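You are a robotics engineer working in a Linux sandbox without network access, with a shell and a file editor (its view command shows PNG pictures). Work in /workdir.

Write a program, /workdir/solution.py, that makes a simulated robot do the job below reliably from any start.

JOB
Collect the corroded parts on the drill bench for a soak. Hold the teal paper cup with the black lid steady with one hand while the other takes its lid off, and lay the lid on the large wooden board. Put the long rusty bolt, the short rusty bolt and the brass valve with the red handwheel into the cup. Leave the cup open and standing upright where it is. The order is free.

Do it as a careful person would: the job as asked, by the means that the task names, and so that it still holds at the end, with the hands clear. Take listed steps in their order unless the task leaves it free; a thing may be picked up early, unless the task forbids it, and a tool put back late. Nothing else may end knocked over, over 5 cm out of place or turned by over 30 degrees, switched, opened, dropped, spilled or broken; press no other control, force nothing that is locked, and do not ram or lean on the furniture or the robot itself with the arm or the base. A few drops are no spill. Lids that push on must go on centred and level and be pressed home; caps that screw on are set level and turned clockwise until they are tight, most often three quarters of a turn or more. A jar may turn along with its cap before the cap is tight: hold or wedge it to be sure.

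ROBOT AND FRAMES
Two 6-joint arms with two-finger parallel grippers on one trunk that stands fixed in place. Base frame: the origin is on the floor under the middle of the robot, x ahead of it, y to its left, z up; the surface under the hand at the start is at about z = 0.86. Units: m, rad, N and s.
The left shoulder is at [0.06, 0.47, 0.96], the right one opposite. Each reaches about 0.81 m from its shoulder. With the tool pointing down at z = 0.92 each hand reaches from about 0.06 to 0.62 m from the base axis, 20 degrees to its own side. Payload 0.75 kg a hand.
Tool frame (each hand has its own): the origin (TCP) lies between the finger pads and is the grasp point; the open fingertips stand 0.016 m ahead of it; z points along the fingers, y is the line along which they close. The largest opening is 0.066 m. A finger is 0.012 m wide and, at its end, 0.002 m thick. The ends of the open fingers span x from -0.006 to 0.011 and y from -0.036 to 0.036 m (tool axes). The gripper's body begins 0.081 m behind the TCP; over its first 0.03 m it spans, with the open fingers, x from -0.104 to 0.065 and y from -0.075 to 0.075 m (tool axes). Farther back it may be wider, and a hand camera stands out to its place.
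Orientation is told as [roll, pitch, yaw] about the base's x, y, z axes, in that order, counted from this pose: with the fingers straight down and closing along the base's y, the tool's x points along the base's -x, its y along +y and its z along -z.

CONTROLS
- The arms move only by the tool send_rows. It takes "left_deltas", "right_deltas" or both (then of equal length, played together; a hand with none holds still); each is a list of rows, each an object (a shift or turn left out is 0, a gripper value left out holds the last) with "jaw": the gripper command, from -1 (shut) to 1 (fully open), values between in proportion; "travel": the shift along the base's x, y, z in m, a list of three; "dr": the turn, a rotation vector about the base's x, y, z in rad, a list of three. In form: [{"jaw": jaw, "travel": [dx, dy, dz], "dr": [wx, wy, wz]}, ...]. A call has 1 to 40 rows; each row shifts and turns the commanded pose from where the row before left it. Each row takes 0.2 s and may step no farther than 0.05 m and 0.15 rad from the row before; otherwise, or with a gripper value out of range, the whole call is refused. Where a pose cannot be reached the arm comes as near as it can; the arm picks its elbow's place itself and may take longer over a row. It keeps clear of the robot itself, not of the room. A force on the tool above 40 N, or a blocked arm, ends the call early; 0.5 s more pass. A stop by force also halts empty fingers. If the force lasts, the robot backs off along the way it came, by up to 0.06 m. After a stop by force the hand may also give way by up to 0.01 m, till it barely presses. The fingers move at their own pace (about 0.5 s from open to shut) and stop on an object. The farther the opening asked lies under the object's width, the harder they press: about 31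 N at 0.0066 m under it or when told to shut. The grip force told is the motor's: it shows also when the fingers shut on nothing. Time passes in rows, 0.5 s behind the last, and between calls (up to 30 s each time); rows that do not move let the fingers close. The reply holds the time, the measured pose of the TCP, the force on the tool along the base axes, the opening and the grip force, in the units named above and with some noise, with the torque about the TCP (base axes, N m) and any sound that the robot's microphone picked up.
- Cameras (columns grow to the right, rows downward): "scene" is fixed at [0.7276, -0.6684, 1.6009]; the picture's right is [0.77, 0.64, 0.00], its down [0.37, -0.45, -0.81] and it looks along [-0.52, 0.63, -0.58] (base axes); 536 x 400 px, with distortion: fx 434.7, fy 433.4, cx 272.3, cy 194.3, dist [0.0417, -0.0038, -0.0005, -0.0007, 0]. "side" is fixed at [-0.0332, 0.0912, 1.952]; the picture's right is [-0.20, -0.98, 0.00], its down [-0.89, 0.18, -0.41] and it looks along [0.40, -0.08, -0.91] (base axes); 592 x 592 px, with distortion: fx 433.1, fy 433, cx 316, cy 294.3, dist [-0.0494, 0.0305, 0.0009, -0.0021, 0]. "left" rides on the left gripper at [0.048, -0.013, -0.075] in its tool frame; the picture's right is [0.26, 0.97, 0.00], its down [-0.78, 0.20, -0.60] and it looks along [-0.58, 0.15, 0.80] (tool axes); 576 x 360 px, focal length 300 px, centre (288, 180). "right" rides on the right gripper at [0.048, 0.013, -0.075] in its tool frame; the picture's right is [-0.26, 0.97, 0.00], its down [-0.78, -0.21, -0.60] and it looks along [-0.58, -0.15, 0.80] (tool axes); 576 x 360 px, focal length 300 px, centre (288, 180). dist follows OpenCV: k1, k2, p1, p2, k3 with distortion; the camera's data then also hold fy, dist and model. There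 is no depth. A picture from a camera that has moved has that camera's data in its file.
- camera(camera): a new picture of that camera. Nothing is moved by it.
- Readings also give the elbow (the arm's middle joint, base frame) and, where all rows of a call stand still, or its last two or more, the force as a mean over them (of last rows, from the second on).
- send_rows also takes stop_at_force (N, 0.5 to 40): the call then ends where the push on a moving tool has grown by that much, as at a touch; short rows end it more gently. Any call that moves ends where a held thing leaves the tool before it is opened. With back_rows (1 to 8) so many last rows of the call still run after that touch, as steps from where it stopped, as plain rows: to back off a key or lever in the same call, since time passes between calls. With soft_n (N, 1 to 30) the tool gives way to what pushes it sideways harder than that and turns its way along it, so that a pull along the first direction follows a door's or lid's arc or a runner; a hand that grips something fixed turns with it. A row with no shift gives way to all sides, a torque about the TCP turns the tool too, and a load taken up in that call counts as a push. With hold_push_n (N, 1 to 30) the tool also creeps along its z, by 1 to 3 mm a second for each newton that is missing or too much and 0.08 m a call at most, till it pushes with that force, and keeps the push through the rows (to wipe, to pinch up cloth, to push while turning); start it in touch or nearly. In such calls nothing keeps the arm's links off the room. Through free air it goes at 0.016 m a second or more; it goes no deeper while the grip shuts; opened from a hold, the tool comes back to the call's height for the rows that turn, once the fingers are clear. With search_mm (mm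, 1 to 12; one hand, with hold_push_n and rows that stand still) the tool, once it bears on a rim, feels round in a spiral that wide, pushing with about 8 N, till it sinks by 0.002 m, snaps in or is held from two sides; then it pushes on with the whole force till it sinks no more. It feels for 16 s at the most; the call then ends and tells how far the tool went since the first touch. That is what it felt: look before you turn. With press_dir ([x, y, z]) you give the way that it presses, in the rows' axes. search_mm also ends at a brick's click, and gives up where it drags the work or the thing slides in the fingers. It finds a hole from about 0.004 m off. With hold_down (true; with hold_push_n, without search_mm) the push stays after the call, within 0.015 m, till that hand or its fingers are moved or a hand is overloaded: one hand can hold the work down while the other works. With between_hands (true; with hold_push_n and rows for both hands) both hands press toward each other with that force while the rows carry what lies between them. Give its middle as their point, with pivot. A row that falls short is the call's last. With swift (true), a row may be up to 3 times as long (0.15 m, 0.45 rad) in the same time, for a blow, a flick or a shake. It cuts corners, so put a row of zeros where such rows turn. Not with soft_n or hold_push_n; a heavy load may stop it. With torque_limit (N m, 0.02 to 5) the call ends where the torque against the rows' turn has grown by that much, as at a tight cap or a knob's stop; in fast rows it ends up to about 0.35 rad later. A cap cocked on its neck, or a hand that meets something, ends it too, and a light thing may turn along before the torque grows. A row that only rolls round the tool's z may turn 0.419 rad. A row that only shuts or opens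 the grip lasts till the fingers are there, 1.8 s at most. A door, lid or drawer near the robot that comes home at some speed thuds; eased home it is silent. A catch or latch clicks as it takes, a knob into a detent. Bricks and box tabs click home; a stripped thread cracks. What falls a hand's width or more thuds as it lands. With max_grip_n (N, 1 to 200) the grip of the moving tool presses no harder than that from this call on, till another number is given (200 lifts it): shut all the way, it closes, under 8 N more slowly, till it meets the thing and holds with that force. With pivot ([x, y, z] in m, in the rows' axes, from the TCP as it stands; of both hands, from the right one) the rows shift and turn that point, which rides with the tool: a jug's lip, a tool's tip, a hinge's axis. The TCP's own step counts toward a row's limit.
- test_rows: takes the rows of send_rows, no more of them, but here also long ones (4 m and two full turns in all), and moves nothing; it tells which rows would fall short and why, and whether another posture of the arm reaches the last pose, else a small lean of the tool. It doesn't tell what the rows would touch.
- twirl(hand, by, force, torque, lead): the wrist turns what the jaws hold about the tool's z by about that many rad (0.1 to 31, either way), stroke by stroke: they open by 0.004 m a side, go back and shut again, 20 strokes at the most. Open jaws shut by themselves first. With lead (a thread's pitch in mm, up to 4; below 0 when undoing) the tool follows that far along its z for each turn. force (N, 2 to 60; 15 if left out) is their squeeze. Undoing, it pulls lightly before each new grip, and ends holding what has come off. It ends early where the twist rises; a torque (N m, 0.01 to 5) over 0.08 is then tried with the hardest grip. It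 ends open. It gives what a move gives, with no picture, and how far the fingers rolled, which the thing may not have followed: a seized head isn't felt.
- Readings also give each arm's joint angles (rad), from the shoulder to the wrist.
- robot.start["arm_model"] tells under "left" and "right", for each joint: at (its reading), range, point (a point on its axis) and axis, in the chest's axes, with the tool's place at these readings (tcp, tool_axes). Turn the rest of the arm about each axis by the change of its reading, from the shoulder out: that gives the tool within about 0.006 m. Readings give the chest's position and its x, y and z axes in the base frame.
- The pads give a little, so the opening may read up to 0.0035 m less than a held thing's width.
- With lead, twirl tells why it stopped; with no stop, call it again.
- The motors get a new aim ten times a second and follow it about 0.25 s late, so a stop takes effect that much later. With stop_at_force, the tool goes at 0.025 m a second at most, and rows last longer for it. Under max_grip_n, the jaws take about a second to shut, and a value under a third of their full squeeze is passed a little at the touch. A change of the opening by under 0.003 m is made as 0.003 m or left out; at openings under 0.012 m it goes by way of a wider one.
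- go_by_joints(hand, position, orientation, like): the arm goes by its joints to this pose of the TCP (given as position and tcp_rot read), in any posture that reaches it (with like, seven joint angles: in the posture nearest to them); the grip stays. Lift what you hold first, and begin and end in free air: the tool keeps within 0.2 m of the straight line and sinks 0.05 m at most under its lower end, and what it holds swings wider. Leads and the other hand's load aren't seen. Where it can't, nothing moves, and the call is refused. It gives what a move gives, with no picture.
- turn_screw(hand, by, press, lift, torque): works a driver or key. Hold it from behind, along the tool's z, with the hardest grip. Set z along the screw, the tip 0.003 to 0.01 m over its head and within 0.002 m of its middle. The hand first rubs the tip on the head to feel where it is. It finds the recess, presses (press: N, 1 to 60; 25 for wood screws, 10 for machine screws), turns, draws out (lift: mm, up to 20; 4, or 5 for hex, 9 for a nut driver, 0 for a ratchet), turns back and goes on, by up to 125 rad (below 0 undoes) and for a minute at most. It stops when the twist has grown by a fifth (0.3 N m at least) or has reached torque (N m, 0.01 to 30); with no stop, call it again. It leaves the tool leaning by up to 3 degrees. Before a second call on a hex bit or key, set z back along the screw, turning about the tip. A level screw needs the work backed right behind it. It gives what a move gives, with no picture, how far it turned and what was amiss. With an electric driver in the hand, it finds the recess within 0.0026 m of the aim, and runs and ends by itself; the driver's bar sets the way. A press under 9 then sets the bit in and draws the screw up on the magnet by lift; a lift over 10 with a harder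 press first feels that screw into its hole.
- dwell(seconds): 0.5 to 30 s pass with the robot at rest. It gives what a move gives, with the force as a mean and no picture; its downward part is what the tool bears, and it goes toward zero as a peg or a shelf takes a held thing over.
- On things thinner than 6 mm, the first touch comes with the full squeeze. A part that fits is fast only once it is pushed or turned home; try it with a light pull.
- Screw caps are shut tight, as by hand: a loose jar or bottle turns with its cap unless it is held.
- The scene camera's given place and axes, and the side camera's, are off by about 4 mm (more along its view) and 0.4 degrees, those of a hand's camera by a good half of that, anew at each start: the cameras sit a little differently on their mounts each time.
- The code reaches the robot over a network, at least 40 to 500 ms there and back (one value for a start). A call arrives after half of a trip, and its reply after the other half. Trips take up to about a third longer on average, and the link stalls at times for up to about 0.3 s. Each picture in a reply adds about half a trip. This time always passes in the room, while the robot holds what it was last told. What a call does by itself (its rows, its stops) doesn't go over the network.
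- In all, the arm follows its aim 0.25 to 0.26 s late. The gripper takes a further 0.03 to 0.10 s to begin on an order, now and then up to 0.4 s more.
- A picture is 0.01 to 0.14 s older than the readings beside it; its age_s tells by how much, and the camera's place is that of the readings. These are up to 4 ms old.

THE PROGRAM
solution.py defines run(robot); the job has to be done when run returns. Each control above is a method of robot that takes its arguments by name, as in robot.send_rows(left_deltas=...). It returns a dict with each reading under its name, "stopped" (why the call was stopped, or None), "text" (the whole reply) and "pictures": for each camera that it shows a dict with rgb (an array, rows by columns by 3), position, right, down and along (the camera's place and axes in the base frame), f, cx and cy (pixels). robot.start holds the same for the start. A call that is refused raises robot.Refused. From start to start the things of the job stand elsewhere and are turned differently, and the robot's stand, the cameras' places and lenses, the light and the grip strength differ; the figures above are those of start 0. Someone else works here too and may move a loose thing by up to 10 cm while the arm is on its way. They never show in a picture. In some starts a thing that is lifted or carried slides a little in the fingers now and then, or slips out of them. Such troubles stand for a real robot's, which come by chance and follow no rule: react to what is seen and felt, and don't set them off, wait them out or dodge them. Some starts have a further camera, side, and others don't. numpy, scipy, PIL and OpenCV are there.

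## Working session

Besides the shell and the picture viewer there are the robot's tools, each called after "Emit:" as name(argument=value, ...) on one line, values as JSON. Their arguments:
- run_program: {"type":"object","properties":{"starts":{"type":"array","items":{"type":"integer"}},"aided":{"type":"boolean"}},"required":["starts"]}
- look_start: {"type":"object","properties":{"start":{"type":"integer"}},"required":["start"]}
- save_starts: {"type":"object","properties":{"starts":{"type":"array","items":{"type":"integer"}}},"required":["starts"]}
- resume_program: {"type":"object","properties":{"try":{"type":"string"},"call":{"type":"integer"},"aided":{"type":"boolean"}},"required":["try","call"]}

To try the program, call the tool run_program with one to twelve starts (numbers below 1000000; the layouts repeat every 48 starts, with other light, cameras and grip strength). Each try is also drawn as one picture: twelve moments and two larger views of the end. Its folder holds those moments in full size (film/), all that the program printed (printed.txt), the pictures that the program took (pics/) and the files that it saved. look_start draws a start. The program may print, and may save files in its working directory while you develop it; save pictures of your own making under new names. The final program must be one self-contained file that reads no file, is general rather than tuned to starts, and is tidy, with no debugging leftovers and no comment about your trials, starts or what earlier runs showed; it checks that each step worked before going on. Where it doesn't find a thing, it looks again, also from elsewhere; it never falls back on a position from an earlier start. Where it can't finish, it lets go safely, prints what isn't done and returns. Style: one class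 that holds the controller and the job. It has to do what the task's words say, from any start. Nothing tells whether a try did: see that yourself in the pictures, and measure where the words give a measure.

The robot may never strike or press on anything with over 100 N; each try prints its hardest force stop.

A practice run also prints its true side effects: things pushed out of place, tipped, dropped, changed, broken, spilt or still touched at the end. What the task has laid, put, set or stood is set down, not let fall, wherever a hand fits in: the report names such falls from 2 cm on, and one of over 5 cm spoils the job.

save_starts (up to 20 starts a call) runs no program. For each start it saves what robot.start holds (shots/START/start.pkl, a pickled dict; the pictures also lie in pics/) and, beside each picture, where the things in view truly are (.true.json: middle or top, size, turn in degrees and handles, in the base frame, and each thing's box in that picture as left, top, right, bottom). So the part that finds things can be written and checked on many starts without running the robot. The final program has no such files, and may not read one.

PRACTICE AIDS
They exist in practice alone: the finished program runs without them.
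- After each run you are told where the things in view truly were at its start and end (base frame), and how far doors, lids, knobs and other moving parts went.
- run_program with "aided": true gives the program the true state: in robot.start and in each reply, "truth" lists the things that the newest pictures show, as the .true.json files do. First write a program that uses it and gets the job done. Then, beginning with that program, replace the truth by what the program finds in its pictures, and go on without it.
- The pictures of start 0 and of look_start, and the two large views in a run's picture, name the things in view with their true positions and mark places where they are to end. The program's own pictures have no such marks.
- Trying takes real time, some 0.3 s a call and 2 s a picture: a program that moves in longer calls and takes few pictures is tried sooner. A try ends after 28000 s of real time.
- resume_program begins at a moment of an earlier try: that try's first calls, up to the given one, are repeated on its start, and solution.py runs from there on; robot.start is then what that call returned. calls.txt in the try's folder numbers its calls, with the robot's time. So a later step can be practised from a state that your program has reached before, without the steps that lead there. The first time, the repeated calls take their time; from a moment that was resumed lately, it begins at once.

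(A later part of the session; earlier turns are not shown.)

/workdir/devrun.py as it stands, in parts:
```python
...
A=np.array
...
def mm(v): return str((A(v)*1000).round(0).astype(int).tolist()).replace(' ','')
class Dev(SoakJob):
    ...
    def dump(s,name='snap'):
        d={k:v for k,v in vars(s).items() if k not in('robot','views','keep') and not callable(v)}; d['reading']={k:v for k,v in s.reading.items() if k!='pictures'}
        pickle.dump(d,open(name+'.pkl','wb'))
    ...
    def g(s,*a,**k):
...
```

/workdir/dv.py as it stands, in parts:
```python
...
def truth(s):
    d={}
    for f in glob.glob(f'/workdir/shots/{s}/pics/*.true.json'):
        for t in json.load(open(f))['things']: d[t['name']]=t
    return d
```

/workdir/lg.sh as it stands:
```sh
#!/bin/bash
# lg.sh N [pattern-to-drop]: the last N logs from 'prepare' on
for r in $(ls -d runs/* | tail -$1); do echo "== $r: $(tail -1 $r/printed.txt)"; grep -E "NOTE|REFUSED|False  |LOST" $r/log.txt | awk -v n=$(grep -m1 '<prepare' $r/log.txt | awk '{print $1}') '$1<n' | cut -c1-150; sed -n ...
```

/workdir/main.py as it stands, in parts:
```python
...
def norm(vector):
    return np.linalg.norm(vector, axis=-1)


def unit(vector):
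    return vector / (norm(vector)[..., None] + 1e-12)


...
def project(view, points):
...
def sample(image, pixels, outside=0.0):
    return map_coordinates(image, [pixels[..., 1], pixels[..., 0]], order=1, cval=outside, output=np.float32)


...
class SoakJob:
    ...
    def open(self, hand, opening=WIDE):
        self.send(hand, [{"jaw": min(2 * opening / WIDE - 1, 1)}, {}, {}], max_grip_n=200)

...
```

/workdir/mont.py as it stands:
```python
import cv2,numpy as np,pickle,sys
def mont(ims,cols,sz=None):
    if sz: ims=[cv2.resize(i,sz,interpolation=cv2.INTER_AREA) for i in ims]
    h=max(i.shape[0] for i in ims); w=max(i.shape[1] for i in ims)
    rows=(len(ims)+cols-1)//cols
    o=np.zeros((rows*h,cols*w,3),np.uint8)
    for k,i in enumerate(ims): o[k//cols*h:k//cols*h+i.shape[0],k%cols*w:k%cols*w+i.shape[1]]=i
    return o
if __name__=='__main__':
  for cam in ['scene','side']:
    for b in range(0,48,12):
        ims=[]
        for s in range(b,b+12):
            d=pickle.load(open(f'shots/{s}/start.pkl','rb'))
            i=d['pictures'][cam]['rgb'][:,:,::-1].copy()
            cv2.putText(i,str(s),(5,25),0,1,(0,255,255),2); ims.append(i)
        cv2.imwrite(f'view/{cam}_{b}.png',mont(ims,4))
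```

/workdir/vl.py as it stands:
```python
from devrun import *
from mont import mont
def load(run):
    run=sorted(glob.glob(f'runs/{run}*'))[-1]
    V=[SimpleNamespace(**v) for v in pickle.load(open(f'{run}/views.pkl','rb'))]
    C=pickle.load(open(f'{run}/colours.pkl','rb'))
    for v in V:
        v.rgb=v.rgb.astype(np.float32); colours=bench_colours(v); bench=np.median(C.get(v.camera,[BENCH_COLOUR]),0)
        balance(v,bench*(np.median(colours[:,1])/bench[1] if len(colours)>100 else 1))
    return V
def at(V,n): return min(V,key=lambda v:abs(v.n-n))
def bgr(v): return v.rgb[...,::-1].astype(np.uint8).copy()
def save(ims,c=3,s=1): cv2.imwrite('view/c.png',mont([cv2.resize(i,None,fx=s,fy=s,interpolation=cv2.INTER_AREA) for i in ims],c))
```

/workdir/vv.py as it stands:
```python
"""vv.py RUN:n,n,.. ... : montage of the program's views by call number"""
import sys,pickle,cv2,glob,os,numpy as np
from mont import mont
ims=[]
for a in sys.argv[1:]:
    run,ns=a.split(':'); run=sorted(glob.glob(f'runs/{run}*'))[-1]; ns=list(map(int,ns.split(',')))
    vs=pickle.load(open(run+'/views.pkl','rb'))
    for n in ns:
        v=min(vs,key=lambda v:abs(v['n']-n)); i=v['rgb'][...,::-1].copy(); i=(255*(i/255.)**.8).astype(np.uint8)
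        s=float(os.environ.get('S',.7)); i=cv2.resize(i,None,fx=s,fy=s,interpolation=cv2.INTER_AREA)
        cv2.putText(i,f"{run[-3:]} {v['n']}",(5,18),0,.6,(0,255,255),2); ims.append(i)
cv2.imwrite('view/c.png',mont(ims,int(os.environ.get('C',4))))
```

```bash
cd /workdir && W=150 ./lg.sh 6 "<rest|<look_at|sight [a-z]* True False|<collect|drill|<survey\(\[\]|<release|<open_cup|<leave|<prepare|closed l|<regrip|^ *[0-9]+ +[0-9]+ +cal |REFUSED|closed r|<calibrate|notice|<lies_in|OFFB|<cup_stays\(left\) True" | awk '/^==/{p=($2~/124|131|133/)} p||/^==|shows|SLID|False|None/'
```

```text
== runs/055_start104: The job is done.
161 286 shows valve True 289 [3, 3, 0, 0]
188 336 shows long bolt False 237 [2, 1]
191 340 shows long bolt True 42 [440]
217 387 shows short bolt True 221 [291, 180, 135, 2]
== runs/055_start107: The job is done.
141 215 SLID valve 18 dip 32.0 q [49. 44. 21.] F 10.0
153 233 shows valve True 399 [3, 3, 3, 2]
182 285 shows long bolt False 374 [26, 10, 5, 4]
185 289 shows long bolt False 30 [1]
189 296 shows long bolt False 167 [1, 1, 1, 1]
217 348 shows long bolt True 474 [158, 35, 32, 11]
245 393 shows short bolt True 334 [326, 199, 12, 9]
== runs/055_start124: The job is done.
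 71 89 <hold_cup() True cup[484,121,941]y-72t0 lid[484,121,1032]y-72t0
 81 101 <move_cup(..) True cup[458,114,941]y-73t0 lid[458,114,1032]y-73t0
 88 109 <bring_cup_in_reach() True cup[458,113,941]y-74t0 lid[458,113,1032]y-74t0
101 125 NOTE send_rows ['heard: pop']
106 136 inhand lid send_rows [7,8,46] op 0.0163 8.5 dip 12 xup 0.0 t 25
108 139 <take_lid(0) True cup[458,112,941]y-74t0 lid[472,117,1076]y-74t25
122 158 <lay_lid(0.89) True cup[458,112,941]y-74t0 lid[600,-58,898]y-94t0
125 162 <lid_on_board() True cup[458,112,941]y-74t0 lid[600,-58,898]y-94t0
144 186 inhand valve send_rows [-23,5,-2] op 0.0297 33.1 dip 76 xup -0.25 t 1
147 190 <pick(right,valve) {end=0.00 roll=0.00 tilt=0.25 lean=0.00} cup[458,111,942]y-74t1 valve[430,-429,973]y-70t1
157 203 hover valve 1 dip 16.0 q [ 53. -132. -20.] F 17.0
163 214 <put_in_cup({end=0.00 roll=0.00 tilt=0.25 lean=0.00}) True cup[459,110,941]y-74t0 valve[460,113,922]y57t85
165 215 shows valve True 341 [6, 3, 1, 1]
165 215 INCUP 165 -113 v[-3,0,921]y57t85
180 236 inhand long bolt send_rows [-27,4,21] op 0.0108 33.4 dip 72 xup -0.25 t 2
183 240 <pick(right,long bolt) {end=0.00 roll=0.00 tilt=0.25 lean=0.17} cup[459,110,941]y-74t0 long bolt[521,-232,950]y127t3
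190 248 hover long bolt 9 dip 19.0 q [ 58. -128. -23.] F 8.0
193 256 <put_in_cup({end=0.00 roll=0.00 tilt=0.25 lean=0.17}) True cup[460,109,941]y-74t0 long bolt[485,95,1080]y-30t90
195 257 shows long bolt False 154 [5, 3, 3, 3]
198 260 shows long bolt False 1 []
202 266 shows long bolt False 163 []
202 266 INCUP 202 -113 v[-4,-1,910]y55t85 l[4,47,974]y146t95
260 322 <survey(['long bolt'],[543,-214]) False 
274 341 inhand short bolt send_rows [-16,-3,16] op 0.0108 32.9 dip 76 xup -0.24 t 4
277 346 <pick(right,short bolt) {end=0.00 roll=0.00 tilt=0.25 lean=0.00} cup[460,109,941]y-74t0 short bolt[362,-316,954]y-74t4
284 353 hover short bolt 6 dip 19.0 q [61. 71. 31.] F 10.0
286 357 NOTE send_rows ['heard: thud']
287 360 <put_in_cup({end=0.00 roll=0.00 tilt=0.25 lean=0.00}) True cup[460,109,941]y-74t0 short bolt[440,110,905]y-169t90
289 361 shows short bolt False 207 [232, 1, 1, 0]
293 365 shows short bolt False 124 []
296 368 shows short bolt False 18 []
296 368 INCUP 296 -113 v[-3,0,910]y67t85 l[5,48,975]y144t95 s[7,-19,905]y-171t90
358 434 <survey(['short bolt'],[353,-350]) False 
373 452 <move_cup([array([0.4825, 0.1243])]) True cup[487,118,941]y-73t0 lid[600,-58,898]y-94t0
382 464 END [] cpu29 cup[487,118,941]y-73t0 lid[600,-58,898]y-94t0 valve[488,121,910]y68t85 long bolt[584,57,883]y113t62 short bolt[473,112,905]y151t9
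== runs/055_start131: The job is done.
 75 120 <hold_cup() True cup[391,120,941]y110t0 lid[391,120,1032]y110t0
 90 144 NOTE send_rows ['heard: pop']
 95 155 inhand lid send_rows [4,8,41] op 0.0166 8.5 dip 12 xup 0.01 t 23
 97 159 <take_lid(0) True cup[393,120,941]y110t0 lid[395,131,1076]y114t23
112 185 <lay_lid(0.89) True cup[393,119,941]y110t0 lid[599,-203,898]y44t0
116 190 <lid_on_board() True cup[393,119,941]y110t0 lid[599,-203,898]y44t0
133 219 inhand valve send_rows [-26,-5,-4] op 0.0299 24.8 dip 76 xup -0.25 t 0
136 225 <pick(right,valve) {end=3.14 roll=0.00 tilt=0.25 lean=0.00} cup[393,118,941]y110t0 valve[393,-217,973]y35t1
138 229 inhand valve go_by_joints [-31,2,-9] op 0.0292 24.8 dip 8 xup 0.99 t 97
142 233 hover valve 5 dip 17.0 q [59. 67. 32.] F 13.0
147 244 <put_in_cup({end=3.14 roll=0.00 tilt=0.25 lean=0.00}) True cup[394,118,941]y109t0 valve[395,121,925]y-119t85
149 245 shows valve True 265 [3, 0, 0]
149 245 INCUP 149 -96 v[-3,1,923]y-117t85
162 271 inhand long bolt send_rows [-33,-4,24] op 0.0099 25.1 dip 66 xup -0.24 t 8
164 274 NOTE send_rows stopped in row 5 (right hand): the held thing left []
164 274 inhand long bolt send_rows [-29,-11,47] op 0.0 19.2 dip 66 xup -0.23 t 3
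165 277 <pick(right,long bolt) None cup[394,118,941]y109t0 long bolt[495,-10,868]y-29t3
171 284 <survey(['long bolt'],[500,0]) True 
183 304 inhand long bolt send_rows [-35,-6,23] op 0.0099 24.6 dip 65 xup -0.24 t 9
186 310 <pick(right,long bolt) {end=0.00 roll=0.00 tilt=0.25 lean=-0.35} cup[394,117,941]y109t0 long bolt[463,-47,952]y-28t9
188 316 inhand long bolt send_rows [-32,3,18] op 0.0097 24.9 dip 16 xup 0.96 t 92
192 320 hover long bolt 9 dip 19.0 q [61. 68. 36.] F 10.0
195 330 <put_in_cup({end=0.00 roll=0.00 tilt=0.25 lean=-0.35}) True cup[400,115,943]y109t4 long bolt[484,109,994]y-4t61
197 332 shows long bolt False 141 [3, 1, 1]
200 336 shows long bolt False 48 []
203 339 shows long bolt False 0 []
203 339 INCUP 203 -96 v[-3,0,910]y-124t84 l[-2,47,974]y179t94
258 413 <survey(['long bolt'],[492,-3]) False 
272 439 inhand short bolt send_rows [-14,-6,20] op 0.0113 24.9 dip 61 xup -0.48 t 3
275 444 <pick(right,short bolt) {end=0.00 roll=0.00 tilt=0.50 lean=0.00} cup[396,118,942]y109t1 short bolt[365,-24,946]y1t3
277 452 inhand short bolt send_rows [-15,5,15] op 0.011 24.6 dip 29 xup 0.87 t 92
281 456 hover short bolt 7 dip 33.0 q [65. 24. 30.] F 9.0
284 464 <put_in_cup({end=0.00 roll=0.00 tilt=0.50 lean=0.00}) True cup[395,118,942]y110t1 short bolt[377,126,905]y-126t89
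286 466 shows short bolt False 175 [138, 2, 2, 1]
290 471 shows short bolt False 57 []
293 474 shows short bolt False 150 []
293 474 INCUP 293 -96 v[-2,0,910]y-113t84 l[-1,47,974]y179t94 s[-6,-20,904]y-135t89
356 556 <survey(['short bolt'],[401,0]) False 
372 584 END [] cpu31 cup[395,117,941]y109t0 lid[599,-203,898]y44t0 valve[396,119,910]y-109t85 long bolt[449,33,868]y129t3 short bolt[376,125,905]y-100
== runs/055_start132: The job is done.
136 208 <pick(right,valve) None cup[414,137,943]y171t1 valve[498,-261,888]y34t0
157 241 SLID valve 14 dip 29.0 q [53. 48. 20.] F 26.0
167 256 shows valve True 335 [2, 2, 2, 1]
200 317 shows long bolt True 218 [251, 1]
224 356 shows short bolt False 77 [283]
229 362 shows short bolt False 23 [91]
233 367 shows short bolt False 28 []
285 434 <survey(['short bolt'],[403,-79]) False 
== runs/055_start133: Not done, or not seen to be: laying the lid on the board
 69 120 <hold_cup() True cup[435,378,941]y-96t0 lid[435,378,1032]y-96t0
 85 157 <move_cup(..) True cup[343,125,944]y-130t1 lid[342,125,1035]y-130t1
 94 170 <bring_cup_in_reach() True cup[344,124,944]y-129t1 lid[343,125,1035]y-129t1
106 187 NOTE send_rows ['heard: pop']
113 202 <take_lid(0) False cup[345,124,942]y-129t1 lid[372,132,1031]y-132t1
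132 238 <draw_lid([325,105,1024],0.7214047810709568) None cup[344,122,942]y-130t2 lid[327,109,1030]y-133t2
141 249 <take_lid(0.001) False cup[344,123,942]y-130t2 lid[327,109,1030]y-133t2
156 273 <take_lid(0.002) False cup[344,123,942]y-130t2 lid[327,110,1030]y-133t2
156 273 <lid_on_board() False cup[344,123,942]y-130t2 lid[327,110,1030]y-133t2
175 303 inhand valve send_rows [-32,3,-2] op 0.0296 33.1 dip 76 xup -0.24 t 0
178 309 <pick(right,valve) {end=3.14 roll=0.00 tilt=0.25 lean=0.00} cup[350,125,944]y-128t1 valve[400,-7,975]y48t0
180 313 inhand valve go_by_joints [-29,-6,1] op 0.0296 32.8 dip 8 xup 0.99 t 96
186 319 hover valve 2 dip 14.0 q [ 68. -74. 31.] F 11.0
195 336 SLID valve 9 dip 7.0 q [ 67. -74. 32.] F 10.0
201 343 hover valve 0 dip 7.0 q [ 72. -96. 31.] F 25.0
213 364 hover valve 0 dip 7.0 q [ 72. -95. 31.] F 9.0
220 379 NOTE dwell ['heard: thud, thud']
225 384 hover valve 2 dip 6.0 q [ 72. -96. 31.] F 10.0
228 393 <put_in_cup({end=3.14 roll=0.00 tilt=0.25 lean=0.00}) True cup[358,116,943]y-121t4 valve[359,119,919]y-166t84
230 395 shows valve True 389 [2]
230 395 INCUP 230 -138 v[-3,-2,916]y-166t84
249 423 sight left False False [351,113,942] [0. 0.2] cup[354,118,941]y-121t0
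262 445 inhand long bolt send_rows [-34,-1,9] op 0.011 33.5 dip 90 xup 0.0 t 3
265 451 <pick(left,long bolt) {end=0.00 roll=0.00 tilt=0.00 lean=0.00} cup[354,118,941]y-121t0 long bolt[344,267,958]y95t3
271 459 hover long bolt 6 dip 6.0 q [126. -39. -34.] F 9.0
273 459 <cup_stays(right) True cup[354,118,941]y-121t0 long bolt[365,98,1093]y-32t93
276 469 <put_in_cup({end=0.00 roll=0.00 tilt=0.00 lean=0.00}) True cup[354,117,941]y-121t0 long bolt[356,110,978]y-167t69
278 471 shows long bolt True 2 [889]
278 471 INCUP 278 -138 v[-3,0,910]y-134t85 l[3,7,978]y-167t69
287 484 sight left False False [351,114,942] [0.1 0.1] cup[354,117,941]y-121t0
302 507 inhand short bolt send_rows [8,5,9] op 0.0106 33.1 dip 90 xup -0.0 t 3
305 513 <pick(left,short bolt) {end=3.14 roll=3.14 tilt=0.00 lean=0.00} cup[354,117,941]y-121t0 short bolt[452,176,957]y19t4
312 522 hover short bolt 4 dip -4.0 q [138. -2. -34.] F 12.0
314 522 <cup_stays(right) True cup[354,117,941]y-121t0 short bolt[338,127,1082]y-51t86
316 528 NOTE send_rows ['heard: thud']
317 530 <put_in_cup({end=3.14 roll=3.14 tilt=0.00 lean=0.00}) True cup[354,117,941]y-121t0 short bolt[341,125,905]y73t90
319 532 shows short bolt False 0 []
329 546 shows short bolt False 1350 [1583, 46, 30, 29]
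338 558 shows short bolt True 1280 [1400, 208, 14, 12]
338 558 INCUP 334 -138 v[-3,0,910]y-134t85 l[2,6,978]y-165t69 s[4,-15,905]y73t90
354 583 <hold_cup() True cup[356,116,941]y-119t0 lid[299,80,994]y-131t80
368 612 <move_cup([array([0.4384, 0.3721])]) True cup[441,377,941]y-83t0 lid[299,80,994]y-131t80
378 629 END [] cpu29 cup[441,377,941]y-83t0 lid[299,80,994]y-131t80 valve[442,381,910]y-96t85 long bolt[445,377,977]y-122t73 short bolt[426,375,905]y1
```

```bash
cd /workdir && S=0.5 C=4 python vv.py 055_start124:190,195,198,202 055_start131:192,197,200,203 055_start104:188,191,217 055_start133:278; sed -n 186,197p runs/055_start124/calls.txt; grep -E "^(19[0-9]|20[0-9]) " runs/055_start124/log.txt | cut -c1-200 | head; grep -E "^(19[0-9]|20[0-9]|2[1-5][0-9]) " runs/055_start131/log.txt | grep notice | cut -c1-150 | head -30
```

```text
186 244.8 s go_by_joints
187 245.8 s dwell
188 246.8 s send_rows
189 247.7 s send_rows
190 247.8 s camera
191 251.9 s send_rows
192 253.3 s send_rows
193 256.0 s send_rows
194 257.4 s send_rows
195 257.4 s camera
196 258.9 s go_by_joints
197 259.9 s dwell
190   248   hover long bolt 9 dip 19.0 q [  58. -128.  -23.] F 8.0
193   256  <put_in_cup({end=0.00 roll=0.00 tilt=0.25 lean=0.17}) True from 183 cup[460,109,941]y-74t0 long bolt[485,95,1080]y-30t90
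195   257   shows long bolt False 154 [5, 3, 3, 3]
198   260    notice right w0.080
198   260   <look_at([456,117,942],0.25,5) view from 195 
198   260   shows long bolt False 1 []
202   266    notice right w0.080
202   266   <look_at([456,117,942],0.25,5) view from 198 
202   266   shows long bolt False 163 []
202   266  <lies_in_cup(right,long bolt) False from 194 cup[461,108,942]y-74t1 long bolt[503,86,975]y146t95
200   336    notice right w0.076 s:[-3,6]0d f0.92m0.07b0.03c0.98
203   339    notice right w0.076 s:[-5,6]2d f0.94m0.04b0.06c0.32
204   339   notice scene w0.080
205   339   notice side w0.076
208   345    notice right w0.076 s:[-3,5]2d f0.86m0.04b0.06c0.20
211   348    notice right w0.076 s:[-1,5]2d f0.56m0.00b0.09c0.20
214   353    notice right w0.076 s:[-4,5]0d f0.92m0.05b0.04c0.92
217   356    notice right w0.076 s:[-1,5]2d f0.43m0.02b0.06c0.20
220   360    notice right w0.076
224   366    notice right w0.076 s:[-3,5]2d f0.95m0.03b0.08c0.96
228   372    notice right w0.076
232   378    notice right w0.076 s:[-1,5]-1d f0.94m0.05b0.11c0.83
235   382    notice right w0.076
239   387    notice right w0.076 s:[-2,5]0d f0.47m0.02b0.01c0.20
243   393    notice right w0.076
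247   399    notice right w0.076 s:[-1,3]2d f0.31m0.01b0.01c0.20
250   402    notice right w0.076
254   407    notice right w0.076
258   413    notice right w0.076
```

View /workdir/view/c.png

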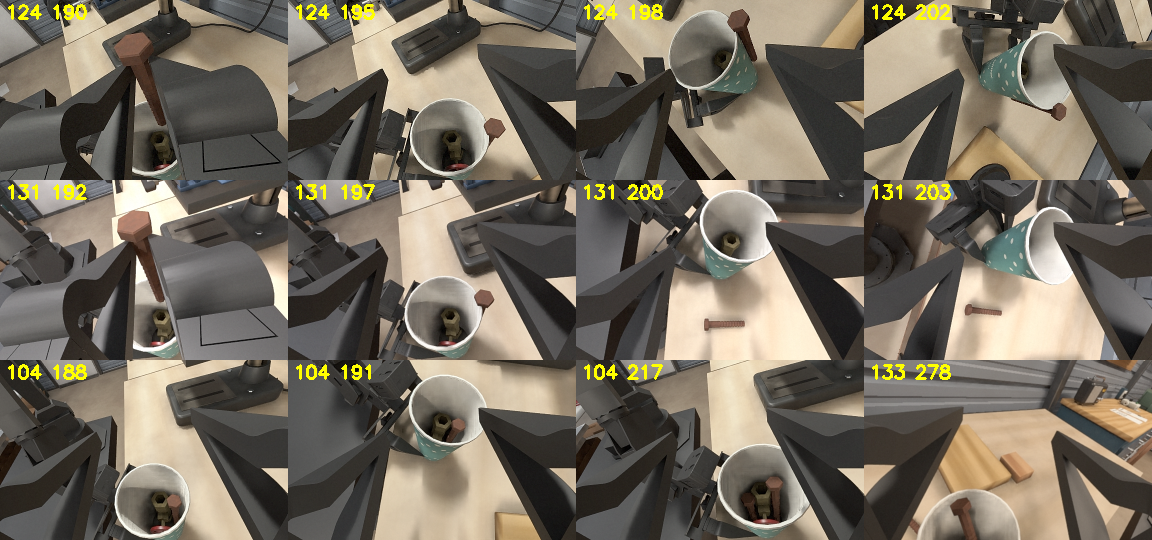

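```bash
cd /workdir && sed -n '/^ 94 /,/^157 /p' runs/055_start133/log.txt | cut -c1-170 | grep -v notice; grep camera runs/055_start133/calls.txt | awk '$1>94 && $1<160 {printf "%s,",$1}'
```

```text
 94   170    sight right True False [344,120,943] [-0.5  0.3] cup[344,124,944]y-129t1
 94   170   <calibrate(right,2) True from 85 
 94   170   cal left [-1.21  0.33 -0.46  1.35 -0.29  0.9 ] [-0.3 -0.4 -4.6] sd [0.2  0.13 0.1  0.06 0.05 0.18] [0.3 0.2 0.5]
 94   170   cal right [ 0.45  0.12 -0.01 -3.46  1.61  2.89] [ 0.7 -0.5 -2.6] sd [0.06 0.15 0.21 0.08 0.05 0.25] [0.4 0.4 0.9]
 94   170  <bring_cup_in_reach() True from 69 cup[344,124,944]y-129t1 lid[343,125,1035]y-129t1
 98   175   sight right True False [344,120,943] [-0.5  0.3] cup[345,124,944]y-129t1
106   187   NOTE send_rows  ['heard: pop']
112   200   closed r [323,105,1058] F [ -3. -10.   1.] op 0.0008 0.1 cup[345,124,943]y-129t1 lid[371,133,1032]y-132t1
113   202  <take_lid(0) False from 94 cup[345,124,942]y-129t1 lid[372,132,1031]y-132t1
116   206   <look_at([343,121,1024],0.26) view from 113 
118   214    closed r [257,59,1162] F [ 0.  2. -5.] op 0.0 0.0 cup[344,123,943]y-130t2 lid[370,129,1033]y-132t2
132   238   <draw_lid([325,105,1024],0.7214047810709568) None from 116 cup[344,122,942]y-130t2 lid[327,109,1030]y-133t2
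135   242   <look_at([343,121,1024],0.26) view from 132 
138   245   <look_at([343,121,1024],0.26) view from 135 
141   249   <look_at([343,121,1024],0.26) view from 138 
141   249  <take_lid(0.001) False from 113 cup[344,123,942]y-130t2 lid[327,109,1030]y-133t2
145   255   <look_at([343,121,1024],0.26) view from 141 
150   266   <look_at([343,121,1024],0.26) view from 145 
153   270   <look_at([343,121,1024],0.26) view from 150 
156   273   <look_at([343,121,1024],0.26) view from 153 
156   273  <take_lid(0.002) False from 141 cup[344,123,942]y-130t2 lid[327,110,1030]y-133t2
156   273 <open_cup() True from 69 cup[344,123,942]y-130t2 lid[327,110,1030]y-133t2
156   273 <lid_on_board() False from 156 cup[344,123,942]y-130t2 lid[327,110,1030]y-133t2
160   279  closed l [333,136,887] F [ 2. -2. -2.] op 0.057 11.7 cup[346,124,943]y-129t0 lid[334,115,1032]y-131t0
161   280 <regrip_cup() True from 156 cup[349,125,945]y-128t1 lid[337,117,1034]y-130t1
175   303   inhand valve send_rows [-32,3,-2] op 0.0296 33.1 dip 76 xup -0.24 t 0
176   304   closed r [392,9,878] F [ -9. -11.   4.] op 0.0296 32.9 cup[350,125,944]y-128t1 valve[410,34,888]y48t0
178   309  <pick(right,valve) {end=3.14 roll=0.00 tilt=0.25 lean=0.00} from 161 cup[350,125,944]y-128t1 valve[400,-7,975]y48t0
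180   313   inhand valve go_by_joints [-29,-6,1] op 0.0296 32.8 dip 8 xup 0.99 t 96
186   319   hover valve 2 dip 14.0 q [ 68. -74.  31.] F 11.0
195   336   SLID valve 9 dip 7.0 q [ 67. -74.  32.] F 10.0
201   343   hover valve 0 dip 7.0 q [ 72. -96.  31.] F 25.0
213   364   hover valve 0 dip 7.0 q [ 72. -95.  31.] F 9.0
220   379   NOTE dwell  ['heard: thud, thud']
225   384   hover valve 2 dip 6.0 q [ 72. -96.  31.] F 10.0
228   393  <put_in_cup({end=3.14 roll=0.00 tilt=0.25 lean=0.00}) True from 178 cup[358,116,943]y-121t4 valve[359,119,919]y-166t84
230   395   shows valve True 389 [2]
230   395  <lies_in_cup(right,valve) True from 229 cup[358,116,943]y-121t4 valve[359,119,918]y-166t84
230   395  INCUP 230 -138 v[-3,-2,916]y-166t84
230   395 <collect(valve) True from 161 cup[358,116,943]y-121t4 valve[359,119,918]y-166t84
233   399   sight left True False [351,113,942] [0.  0.2] cup[354,118,941]y-121t0
233   399  <release_cup() None from 230 cup[354,118,941]y-121t0 valve[357,120,910]y-133t85
240   411  <rest(left) True from 233 
245   418  <rest(right) True from 240 
249   423   sight left False False [351,113,942] [0.  0.2] cup[354,118,941]y-121t0
252   427   sight left True False [351,114,942] [0.1 0.1] cup[354,118,941]y-121t0
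252   427  <calibrate(left,1) True from 245 
262   445   inhand long bolt send_rows [-34,-1,9] op 0.011 33.5 dip 90 xup 0.0 t 3
263   446   closed l [322,240,877] F [-1.  2. 11.] op 0.011 32.6 cup[354,118,941]y-121t0 long bolt[320,274,868]y95t3
265   451  <pick(left,long bolt) {end=0.00 roll=0.00 tilt=0.00 lean=0.00} from 252 cup[354,118,941]y-121t0 long bolt[344,267,958]y95t3
271   459   hover long bolt 6 dip 6.0 q [126. -39. -34.] F 9.0
273   459   <cup_stays(right) True from 271 cup[354,118,941]y-121t0 long bolt[365,98,1093]y-32t93
276   469  <put_in_cup({end=0.00 roll=0.00 tilt=0.00 lean=0.00}) True from 265 cup[354,117,941]y-121t0 long bolt[356,110,978]y-167t69
278   471   shows long bolt True 2 [889]
278   471  <lies_in_cup(left,long bolt) True from 277 cup[354,117,941]y-121t0 long bolt[356,110,978]y-167t69
278   471  INCUP 278 -138 v[-3,0,910]y-134t85 l[3,7,978]y-167t69
278   471 <collect(long bolt) True from 230 cup[354,117,941]y-121t0 long bolt[356,110,978]y-167t69
278   471  <release_cup() None from 278 cup[354,117,941]y-121t0 long bolt[356,110,978]y-167t69
283   480  <rest(left) True from 278 
287   484   sight left False False [351,114,942] [0.1 0.1] cup[354,117,941]y-121t0
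290   488   sight left True False [351,114,942] [0.  0.2] cup[354,117,941]y-121t0
290   488  <calibrate(left,1) True from 283 
302   507   inhand short bolt send_rows [8,5,9] op 0.0106 33.1 dip 90 xup -0.0 t 3
303   508   closed l [473,153,877] F [1. 1. 8.] op 0.0106 33.2 cup[354,117,941]y-121t0 short bolt[464,155,868]y19t3
305   513  <pick(left,short bolt) {end=3.14 roll=3.14 tilt=0.00 lean=0.00} from 290 cup[354,117,941]y-121t0 short bolt[452,176,957]y19t4
312   522   hover short bolt 4 dip -4.0 q [138.  -2. -34.] F 12.0
314   522   <cup_stays(right) True from 312 cup[354,117,941]y-121t0 short bolt[338,127,1082]y-51t86
316   528   NOTE send_rows  ['heard: thud']
317   530  <put_in_cup({end=3.14 roll=3.14 tilt=0.00 lean=0.00}) True from 305 cup[354,117,941]y-121t0 short bolt[341,125,905]y73t90
319   532   shows short bolt False 0 []
329   546    <rest(left) True from 325 
329   546   <look_at([351,114,943],0.25,5) view from 319 
329   546   shows short bolt False 1350 [1583, 46, 30, 29]
338   558    <rest(left) True from 334 
338   558   <look_at([351,114,943],0.25,5) view from 329 
338   558   shows short bolt True 1280 [1400, 208, 14, 12]
338   558  <lies_in_cup(left,short bolt) True from 318 cup[354,117,941]y-121t0 short bolt[341,125,905]y73t90
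338   558  INCUP 334 -138 v[-3,0,910]y-134t85 l[2,6,978]y-165t69 s[4,-15,905]y73t90
338   558 <collect(short bolt) True from 278 cup[354,117,941]y-121t0 short bolt[341,125,905]y73t90
344   567   sight left True False [351,114,942] [0.  0.2] cup[354,117,941]y-121t0
346   571   sight left True False [351,114,942] [0.  0.2] cup[354,117,941]y-121t0
350   576   sight left True False [351,113,942] [0.  0.2] cup[354,117,941]y-121t0
353   582   closed l [344,125,888] F [-7.  7.  5.] op 0.0646 12.4 cup[355,116,941]y-119t0 lid[299,80,994]y-131t80
354   583  <hold_cup() True from 338 cup[356,116,941]y-119t0 lid[299,80,994]y-131t80
367   611    closed l [426,379,885] F [-0. -1. -0.] op 0.0635 13.3 cup[441,377,941]y-83t0 lid[299,80,994]y-131t80
368   612   <regrip_cup() True from 362 cup[441,377,941]y-83t0 lid[299,80,994]y-131t80
368   612  <move_cup([array([0.4384, 0.3721])]) True from 354 cup[441,377,941]y-83t0 lid[299,80,994]y-131t80
372   619   sight left True False [442,373,941] [-0. -0.] cup[441,377,941]y-83t0
372   619  <release_cup() None from 368 cup[441,377,941]y-83t0 lid[299,80,994]y-131t80
373   619  sight left True False [442,373,941] [ 0. -0.] cup[441,377,941]y-83t0
378   629  <rest(left) True from 373 
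378   629 <leave_cup() True from 338 cup[441,377,941]y-83t0 lid[299,80,994]y-131t80
378   629 END [] cpu29 cup[441,377,941]y-83t0 lid[299,80,994]y-131t80 valve[442,381,910]y-96t85 long bolt[445,377,977]y-122t73 short bolt[426,375,905]y112t90
98,116,135,138,141,145,150,153,156,
```

```bash
cd /workdir && S=0.5 C=4 python vv.py 055_start133:98,116,135,138,141,145,150,153,156,319,325,334
```

```text
(no output)
```

View /workdir/view/c.png

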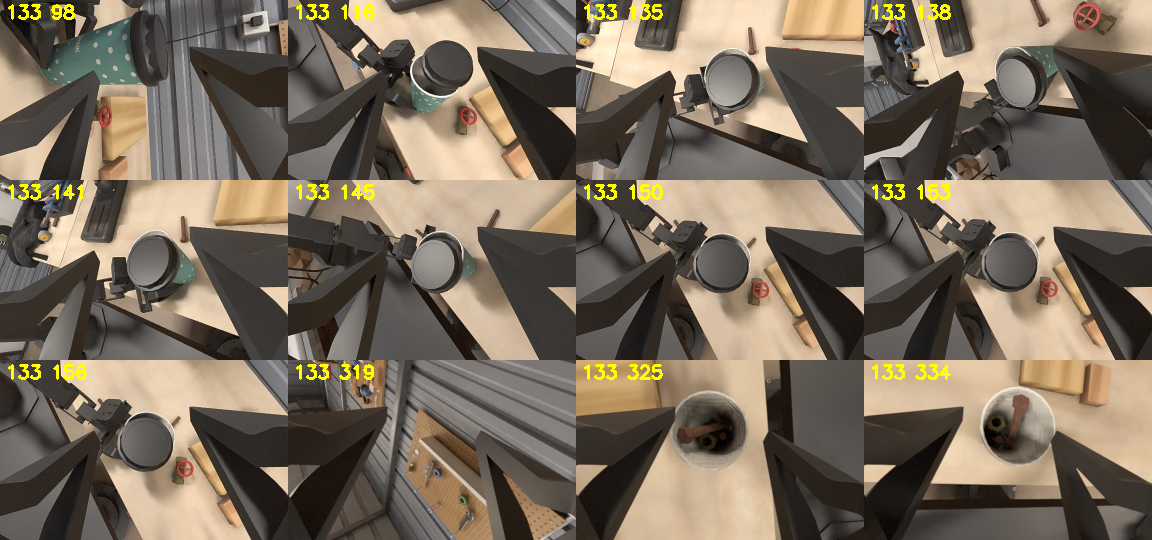

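```bash
cd /workdir && cat > t55.py <<'E'
from vl import *
import re
data=[]
for r in sorted(glob.glob('runs/0[45]*')):
    try: V=load(r[5:])
    except Exception as e: continue
    for v in V:
        if v.hand!='right' or 'lid' not in getattr(v,'truth',{}) or not hasattr(v,'squash'): continue
        t=v.truth['lid']; c=A(t['centre']); l=(c-v.place)@v.axes
        steep=(v.place[2]-c[2])/norm(v.place-c)
        if .18<l[2]<.4 and abs(l[0])<.2*l[2] and abs(l[1]+.12*l[2])<.22*l[2] and steep>.72 and t['tilt']<15:
            cup=A(v.truth['cup']['centre'])
            kind='board' if c[2]<.92 else 'rim' if norm(c[:2]-cup[:2])>.006 else 'on'
            if kind!='on' and v.opening>.06: v.kind=kind; v.run=r[5:]; data.append(v)
import collections; print(collections.Counter((v.kind) for v in data)); print([(v.run,v.n) for v in data if v.kind=='rim'])
pickle.dump(data,open('lidviews.pkl','wb'))
ims=[]
for v in [v for v in data if v.kind=='rim'][-18:]+[v for v in data if v.kind=='board'][-6:]:
    c=A(v.truth['lid']['centre']); g=np.moveaxis(np.mgrid[-90:90,-90:90],0,-1)*.00075
    P=np.dstack([c[:2]+g,np.full(g.shape[:2],c[2]+.008)]); im=cv2.remap(bgr(v),project(v,P).astype(np.float32),None,cv2.INTER_LINEAR)
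    ims.append((255*(im/255.)**.7).astype(np.uint8))
save(ims,6)
E
python t55.py
```

```text
Counter({'board': 13, 'rim': 8})
[('055_start133', 116), ('055_start133', 135), ('055_start133', 138), ('055_start133', 141), ('055_start133', 145), ('055_start133', 150), ('055_start133', 153), ('055_start133', 156)]
```

View /workdir/view/c.png

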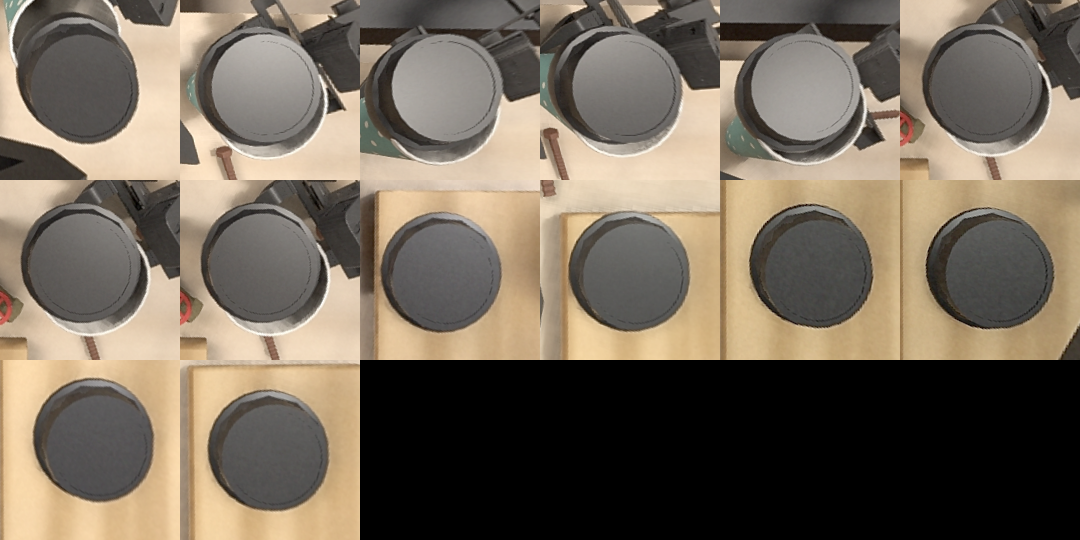

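```bash
cd /workdir && cat > t56.py <<'E'
from vl import *
data=pickle.load(open('lidviews.pkl','rb'))
for r in ('051','052'):
    for run in glob.glob(f'runs/{r}*'):
        for v in load(run[5:]):
            if v.hand=='right' and 'lid' in v.truth and v.place[2]>1.18 and norm(A(v.truth['lid']['centre'])-v.place)<.33: v.kind='old'; v.run=run[5:]; data.append(v)
for run in ('055_start104','055_start107','055_start124','055_start131','055_start132','055_start133'):
    for v in load(run):
        if getattr(v,'tag','')=='incup': v.kind='open'; v.run=run; data.append(v)
def find_lid(view,near,R=.040,H=.016):
    cells = 0.001 * np.moveaxis(np.mgrid[-110:111, -110:111, 0:1], 0, -1)[:, :, 0]
    pixels = project(view, near + cells + H * UP)
    rise = np.array(np.gradient(sample(view.light, pixels)))
    rise /= np.hypot(np.hypot(*rise), 0.03)
    offsets = cells[60:-60, 60:-60, :2]
    radius, (x, y) = norm(offsets), np.moveaxis(unit(offsets), -1, 0)
    def mean(image, where, weight=1.0):
        return cv2.filter2D(image.astype(float), -1, weight * where / where.sum())[50:-50, 50:-50]
    ring, top = np.abs(radius - R) < 0.001, radius < R - 0.005
    edge = mean(rise[0] ** 2, ring, x * x) + mean(rise[0] * rise[1], ring, 2 * x * y) + mean(rise[1] ** 2, ring, y * y)
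    plain = sample((view.red - view.blue < 0.05) & (view.light < -0.1) & ~view.teal, pixels) * (1 - (rise ** 2).sum(0))
    plain=mean(plain, top)
    fit = edge + 2*plain
    best = np.unravel_index(fit.argmax(), fit.shape)
    return near + cells[50:-50, 50:-50][best], edge[best], plain[best]
for v in data:
    c=A(v.truth['lid']['centre']); cup=A(v.truth['cup']['centre'])
    near=np.r_[c[:2]+[.02,-.02],BOARD_TOP] if v.kind=='board' else np.r_[cup[:2],CUP_FOOT+CUP_RIM]
    print(v.run,v.n,v.kind,*[(mm((p-c)[:2]),round(e,2),round(q,2)) for p,e,q in (find_lid(v,near,R,H) for R,H in ((.040,.016),(.041,.016),(.042,.016)))],sep='  ')
E
python t56.py | sed 's/np.float64//g'
```

```text
044_start103  232  board  ('[2,-2]', (0.88), (0.82))  ('[2,-3]', (0.87), (0.82))  ('[0,-4]', (0.87), (0.8))
044_start106  384  board  ('[1,-7]', (0.88), (0.87))  ('[1,-7]', (0.81), (0.85))  ('[-1,-10]', (0.77), (0.85))
044_start113  293  board  ('[4,-4]', (0.86), (0.82))  ('[4,-4]', (0.82), (0.81))  ('[1,-5]', (0.81), (0.81))
044_start113  376  board  ('[4,-4]', (0.83), (0.77))  ('[4,-5]', (0.8), (0.76))  ('[1,-4]', (0.83), (0.76))
053_start102  256  board  ('[-1,3]', (0.87), (0.82))  ('[-1,3]', (0.91), (0.81))  ('[-2,1]', (0.86), (0.81))
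053_start103  235  board  ('[2,-3]', (0.91), (0.85))  ('[2,-3]', (0.88), (0.84))  ('[1,-5]', (0.81), (0.83))
053_start106  311  board  ('[1,-7]', (0.86), (0.9))  ('[2,-7]', (0.87), (0.88))  ('[-1,-9]', (0.79), (0.87))
053_start113  248  board  ('[5,-4]', (0.81), (0.82))  ('[5,-3]', (0.88), (0.8))  ('[3,-4]', (0.83), (0.81))
055_start104  126  board  ('[5,4]', (0.87), (0.88))  ('[5,4]', (0.84), (0.87))  ('[2,3]', (0.82), (0.86))
055_start124  125  board  ('[2,6]', (0.8), (0.72))  ('[3,7]', (0.85), (0.7))  ('[1,5]', (0.74), (0.71))
055_start124  246  board  ('[3,7]', (0.85), (0.7))  ('[3,7]', (0.9), (0.69))  ('[3,6]', (0.77), (0.68))
055_start131  116  board  ('[-2,7]', (0.83), (0.85))  ('[-1,7]', (0.81), (0.83))  ('[-5,6]', (0.81), (0.83))
055_start132  124  board  ('[5,4]', (0.85), (0.83))  ('[5,4]', (0.83), (0.82))  ('[3,2]', (0.82), (0.82))
055_start133  116  rim  ('[0,-4]', (0.75), (0.88))  ('[1,-3]', (0.88), (0.85))  ('[1,-3]', (0.87), (0.83))
055_start133  135  rim  ('[-2,-3]', (0.86), (0.86))  ('[-1,-4]', (0.9), (0.85))  ('[-3,-3]', (0.84), (0.83))
055_start133  138  rim  ('[-2,-3]', (0.87), (0.9))  ('[-2,-3]', (0.94), (0.89))  ('[-3,-3]', (0.85), (0.87))
055_start133  141  rim  ('[-3,-4]', (0.76), (0.87))  ('[-1,-3]', (0.91), (0.84))  ('[-1,-3]', (0.87), (0.82))
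055_start133  145  rim  ('[-2,-4]', (0.9), (0.9))  ('[-2,-4]', (0.89), (0.88))  ('[0,-4]', (0.83), (0.87))
055_start133  150  rim  ('[-2,-4]', (0.8), (0.83))  ('[-2,-4]', (0.89), (0.81))  ('[-1,-5]', (0.83), (0.8))
055_start133  153  rim  ('[-2,-5]', (0.8), (0.83))  ('[-2,-5]', (0.88), (0.81))  ('[-4,-5]', (0.82), (0.81))
055_start133  156  rim  ('[-2,-5]', (0.78), (0.84))  ('[-2,-6]', (0.87), (0.83))  ('[-3,-5]', (0.84), (0.82))
051_start102  123  old  ('[-3,2]', (0.93), (0.88))  ('[-3,3]', (0.91), (0.86))  ('[-3,-2]', (0.8), (0.84))
052_start102  116  old  ('[13,99]', (0.8), (0.64))  ('[12,99]', (0.79), (0.63))  ('[12,100]', (0.69), (0.61))
052_start102  119  old  ('[19,96]', (0.76), (0.73))  ('[16,97]', (0.7), (0.71))  ('[17,98]', (0.63), (0.69))
052_start102  123  old  ('[7,103]', (0.73), (0.52))  ('[7,103]', (0.71), (0.51))  ('[6,102]', (0.61), (0.49))
052_start102  126  old  ('[4,104]', (0.63), (0.54))  ('[8,103]', (0.7), (0.49))  ('[78,81]', (0.29), (0.64))
052_start102  129  old  ('[4,104]', (0.71), (0.55))  ('[6,103]', (0.69), (0.52))  ('[78,77]', (0.33), (0.66))
052_start102  132  old  ('[4,104]', (0.66), (0.55))  ('[78,80]', (0.32), (0.7))  ('[78,79]', (0.29), (0.69))
052_start102  135  old  ('[6,103]', (0.74), (0.52))  ('[7,103]', (0.71), (0.5))  ('[78,77]', (0.32), (0.67))
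052_start102  138  old  ('[7,103]', (0.74), (0.5))  ('[7,103]', (0.7), (0.49))  ('[78,76]', (0.33), (0.63))
052_start102  141  old  ('[7,103]', (0.73), (0.52))  ('[7,103]', (0.71), (0.5))  ('[6,102]', (0.63), (0.49))
052_start102  144  old  ('[9,96]', (0.73), (0.65))  ('[12,96]', (0.72), (0.61))  ('[11,96]', (0.61), (0.6))
052_start102  147  old  ('[12,101]', (0.7), (0.65))  ('[11,102]', (0.62), (0.64))  ('[11,97]', (0.65), (0.58))
052_start102  150  old  ('[16,94]', (0.83), (0.74))  ('[18,95]', (0.77), (0.72))  ('[17,94]', (0.65), (0.69))
052_start102  153  old  ('[16,94]', (0.84), (0.74))  ('[18,95]', (0.76), (0.72))  ('[15,92]', (0.68), (0.67))
052_start102  156  old  ('[16,94]', (0.81), (0.74))  ('[18,94]', (0.77), (0.71))  ('[15,91]', (0.7), (0.67))
052_start102  159  old  ('[16,94]', (0.83), (0.73))  ('[18,95]', (0.78), (0.71))  ('[15,92]', (0.7), (0.67))
052_start102  162  old  ('[16,94]', (0.82), (0.75))  ('[18,95]', (0.76), (0.73))  ('[15,92]', (0.67), (0.68))
052_start102  165  old  ('[16,94]', (0.82), (0.74))  ('[18,94]', (0.77), (0.72))  ('[15,92]', (0.68), (0.68))
052_start102  168  old  ('[7,103]', (0.7), (0.52))  ('[7,103]', (0.69), (0.51))  ('[7,102]', (0.61), (0.48))
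052_start102  171  old  ('[9,95]', (0.77), (0.64))  ('[11,96]', (0.74), (0.62))  ('[11,97]', (0.63), (0.6))
052_start102  174  old  ('[9,102]', (0.66), (0.67))  ('[10,102]', (0.61), (0.65))  ('[11,97]', (0.65), (0.59))
052_start102  177  old  ('[9,103]', (0.67), (0.66))  ('[13,101]', (0.66), (0.62))  ('[13,99]', (0.62), (0.59))
052_start102  180  old  ('[12,101]', (0.73), (0.67))  ('[10,102]', (0.67), (0.66))  ('[11,97]', (0.66), (0.6))
052_start102  183  old  ('[9,102]', (0.68), (0.68))  ('[10,102]', (0.63), (0.66))  ('[11,97]', (0.64), (0.59))
052_start102  186  old  ('[12,101]', (0.71), (0.66))  ('[10,102]', (0.65), (0.65))  ('[11,97]', (0.66), (0.58))
052_start102  189  old  ('[9,102]', (0.68), (0.67))  ('[13,100]', (0.66), (0.63))  ('[11,97]', (0.65), (0.59))
055_start104  161  open  ('[-240,265]', (0.42), (0.46))  ('[-240,266]', (0.42), (0.45))  ('[-240,267]', (0.4), (0.44))
055_start104  188  open  ('[-172,220]', (0.85), (0.41))  ('[-175,219]', (0.85), (0.41))  ('[-174,219]', (0.85), (0.4))
055_start104  191  open  ('[-181,216]', (0.79), (0.42))  ('[-179,216]', (0.78), (0.41))  ('[-179,216]', (0.75), (0.4))
055_start104  217  open  ('[-119,253]', (0.24), (0.64))  ('[-119,251]', (0.27), (0.63))  ('[-119,251]', (0.28), (0.63))
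055_start107  153  open  ('[-237,124]', (0.8), (0.23))  ('[-238,124]', (0.68), (0.23))  ('[-237,126]', (0.56), (0.22))
055_start107  182  open  ('[-234,124]', (0.83), (0.35))  ('[-234,122]', (0.81), (0.34))  ('[-235,122]', (0.74), (0.33))
055_start107  185  open  ('[-241,119]', (0.79), (0.43))  ('[-240,120]', (0.77), (0.44))  ('[-240,120]', (0.66), (0.43))
055_start107  189  open  ('[-246,123]', (0.75), (0.33))  ('[-244,123]', (0.72), (0.32))  ('[-245,123]', (0.6), (0.32))
055_start107  217  open  ('[-236,124]', (0.82), (0.21))  ('[-235,124]', (0.84), (0.21))  ('[-237,123]', (0.84), (0.21))
055_start107  245  open  ('[-237,123]', (0.78), (0.28))  ('[-238,121]', (0.81), (0.27))  ('[-237,121]', (0.75), (0.27))
055_start124  165  open  ('[-142,166]', (0.62), (0.23))  ('[-143,166]', (0.58), (0.23))  ('[-144,166]', (0.5), (0.23))
055_start124  195  open  ('[-136,162]', (0.81), (0.33))  ('[-135,162]', (0.82), (0.33))  ('[-136,160]', (0.84), (0.31))
055_start124  198  open  ('[-136,155]', (0.84), (0.51))  ('[-135,155]', (0.84), (0.5))  ('[-135,154]', (0.81), (0.48))
055_start124  202  open  ('[-86,217]', (0.34), (0.55))  ('[-84,218]', (0.33), (0.55))  ('[-83,218]', (0.32), (0.56))
055_start124  289  open  ('[-142,164]', (0.75), (0.33))  ('[-141,164]', (0.75), (0.33))  ('[-143,164]', (0.71), (0.33))
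055_start124  293  open  ('[-149,157]', (0.8), (0.36))  ('[-148,158]', (0.79), (0.36))  ('[-148,158]', (0.79), (0.34))
055_start124  296  open  ('[-125,108]', (0.33), (0.37))  ('[-124,107]', (0.31), (0.36))  ('[-122,108]', (0.32), (0.35))
055_start131  149  open  ('[-265,377]', (0.29), (0.46))  ('[-265,378]', (0.31), (0.46))  ('[-265,378]', (0.33), (0.45))
055_start131  197  open  ('[-200,319]', (0.85), (0.4))  ('[-202,319]', (0.85), (0.41))  ('[-199,318]', (0.83), (0.39))
055_start131  200  open  ('[-205,318]', (0.78), (0.45))  ('[-205,317]', (0.78), (0.44))  ('[-206,317]', (0.79), (0.44))
055_start131  203  open  ('[-142,348]', (0.25), (0.7))  ('[-142,350]', (0.26), (0.7))  ('[-142,349]', (0.25), (0.69))
055_start131  286  open  ('[-144,319]', (0.37), (0.57))  ('[-145,319]', (0.38), (0.56))  ('[-146,318]', (0.35), (0.55))
055_start131  290  open  ('[-143,341]', (0.26), (0.67))  ('[-143,343]', (0.24), (0.67))  ('[-143,344]', (0.24), (0.67))
055_start131  293  open  ('[-143,363]', (0.26), (0.76))  ('[-158,377]', (0.23), (0.77))  ('[-163,378]', (0.24), (0.76))
055_start132  167  open  ('[-277,248]', (0.43), (0.42))  ('[-279,246]', (0.41), (0.41))  ('[-279,245]', (0.41), (0.4))
055_start132  200  open  ('[-216,198]', (0.87), (0.39))  ('[-215,199]', (0.84), (0.39))  ('[-217,197]', (0.85), (0.38))
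055_start132  224  open  ('[-220,196]', (0.69), (0.43))  ('[-221,195]', (0.57), (0.42))  ('[-160,262]', (0.39), (0.49))
055_start132  229  open  ('[-190,143]', (0.25), (0.44))  ('[-188,143]', (0.24), (0.43))  ('[-187,143]', (0.24), (0.43))
055_start132  233  open  ('[-226,185]', (0.76), (0.36))  ('[-224,187]', (0.75), (0.34))  ('[-225,187]', (0.7), (0.33))
055_start133  230  open  ('[119,16]', (0.18), (0.45))  ('[119,17]', (0.19), (0.44))  ('[119,18]', (0.19), (0.44))
055_start133  278  open  ('[110,76]', (0.32), (0.36))  ('[112,77]', (0.32), (0.35))  ('[102,62]', (0.38), (0.32))
055_start133  319  open  ('[115,58]', (0.01), (0.54))  ('[115,57]', (0.01), (0.53))  ('[115,56]', (0.01), (0.51))
055_start133  325  open  ('[50,34]', (0.79), (0.13))  ('[49,36]', (0.72), (0.14))  ('[115,29]', (0.16), (0.41))
055_start133  334  open  ('[9,-3]', (0.35), (0.49))  ('[10,-1]', (0.38), (0.49))  ('[10,-1]', (0.35), (0.49))
```

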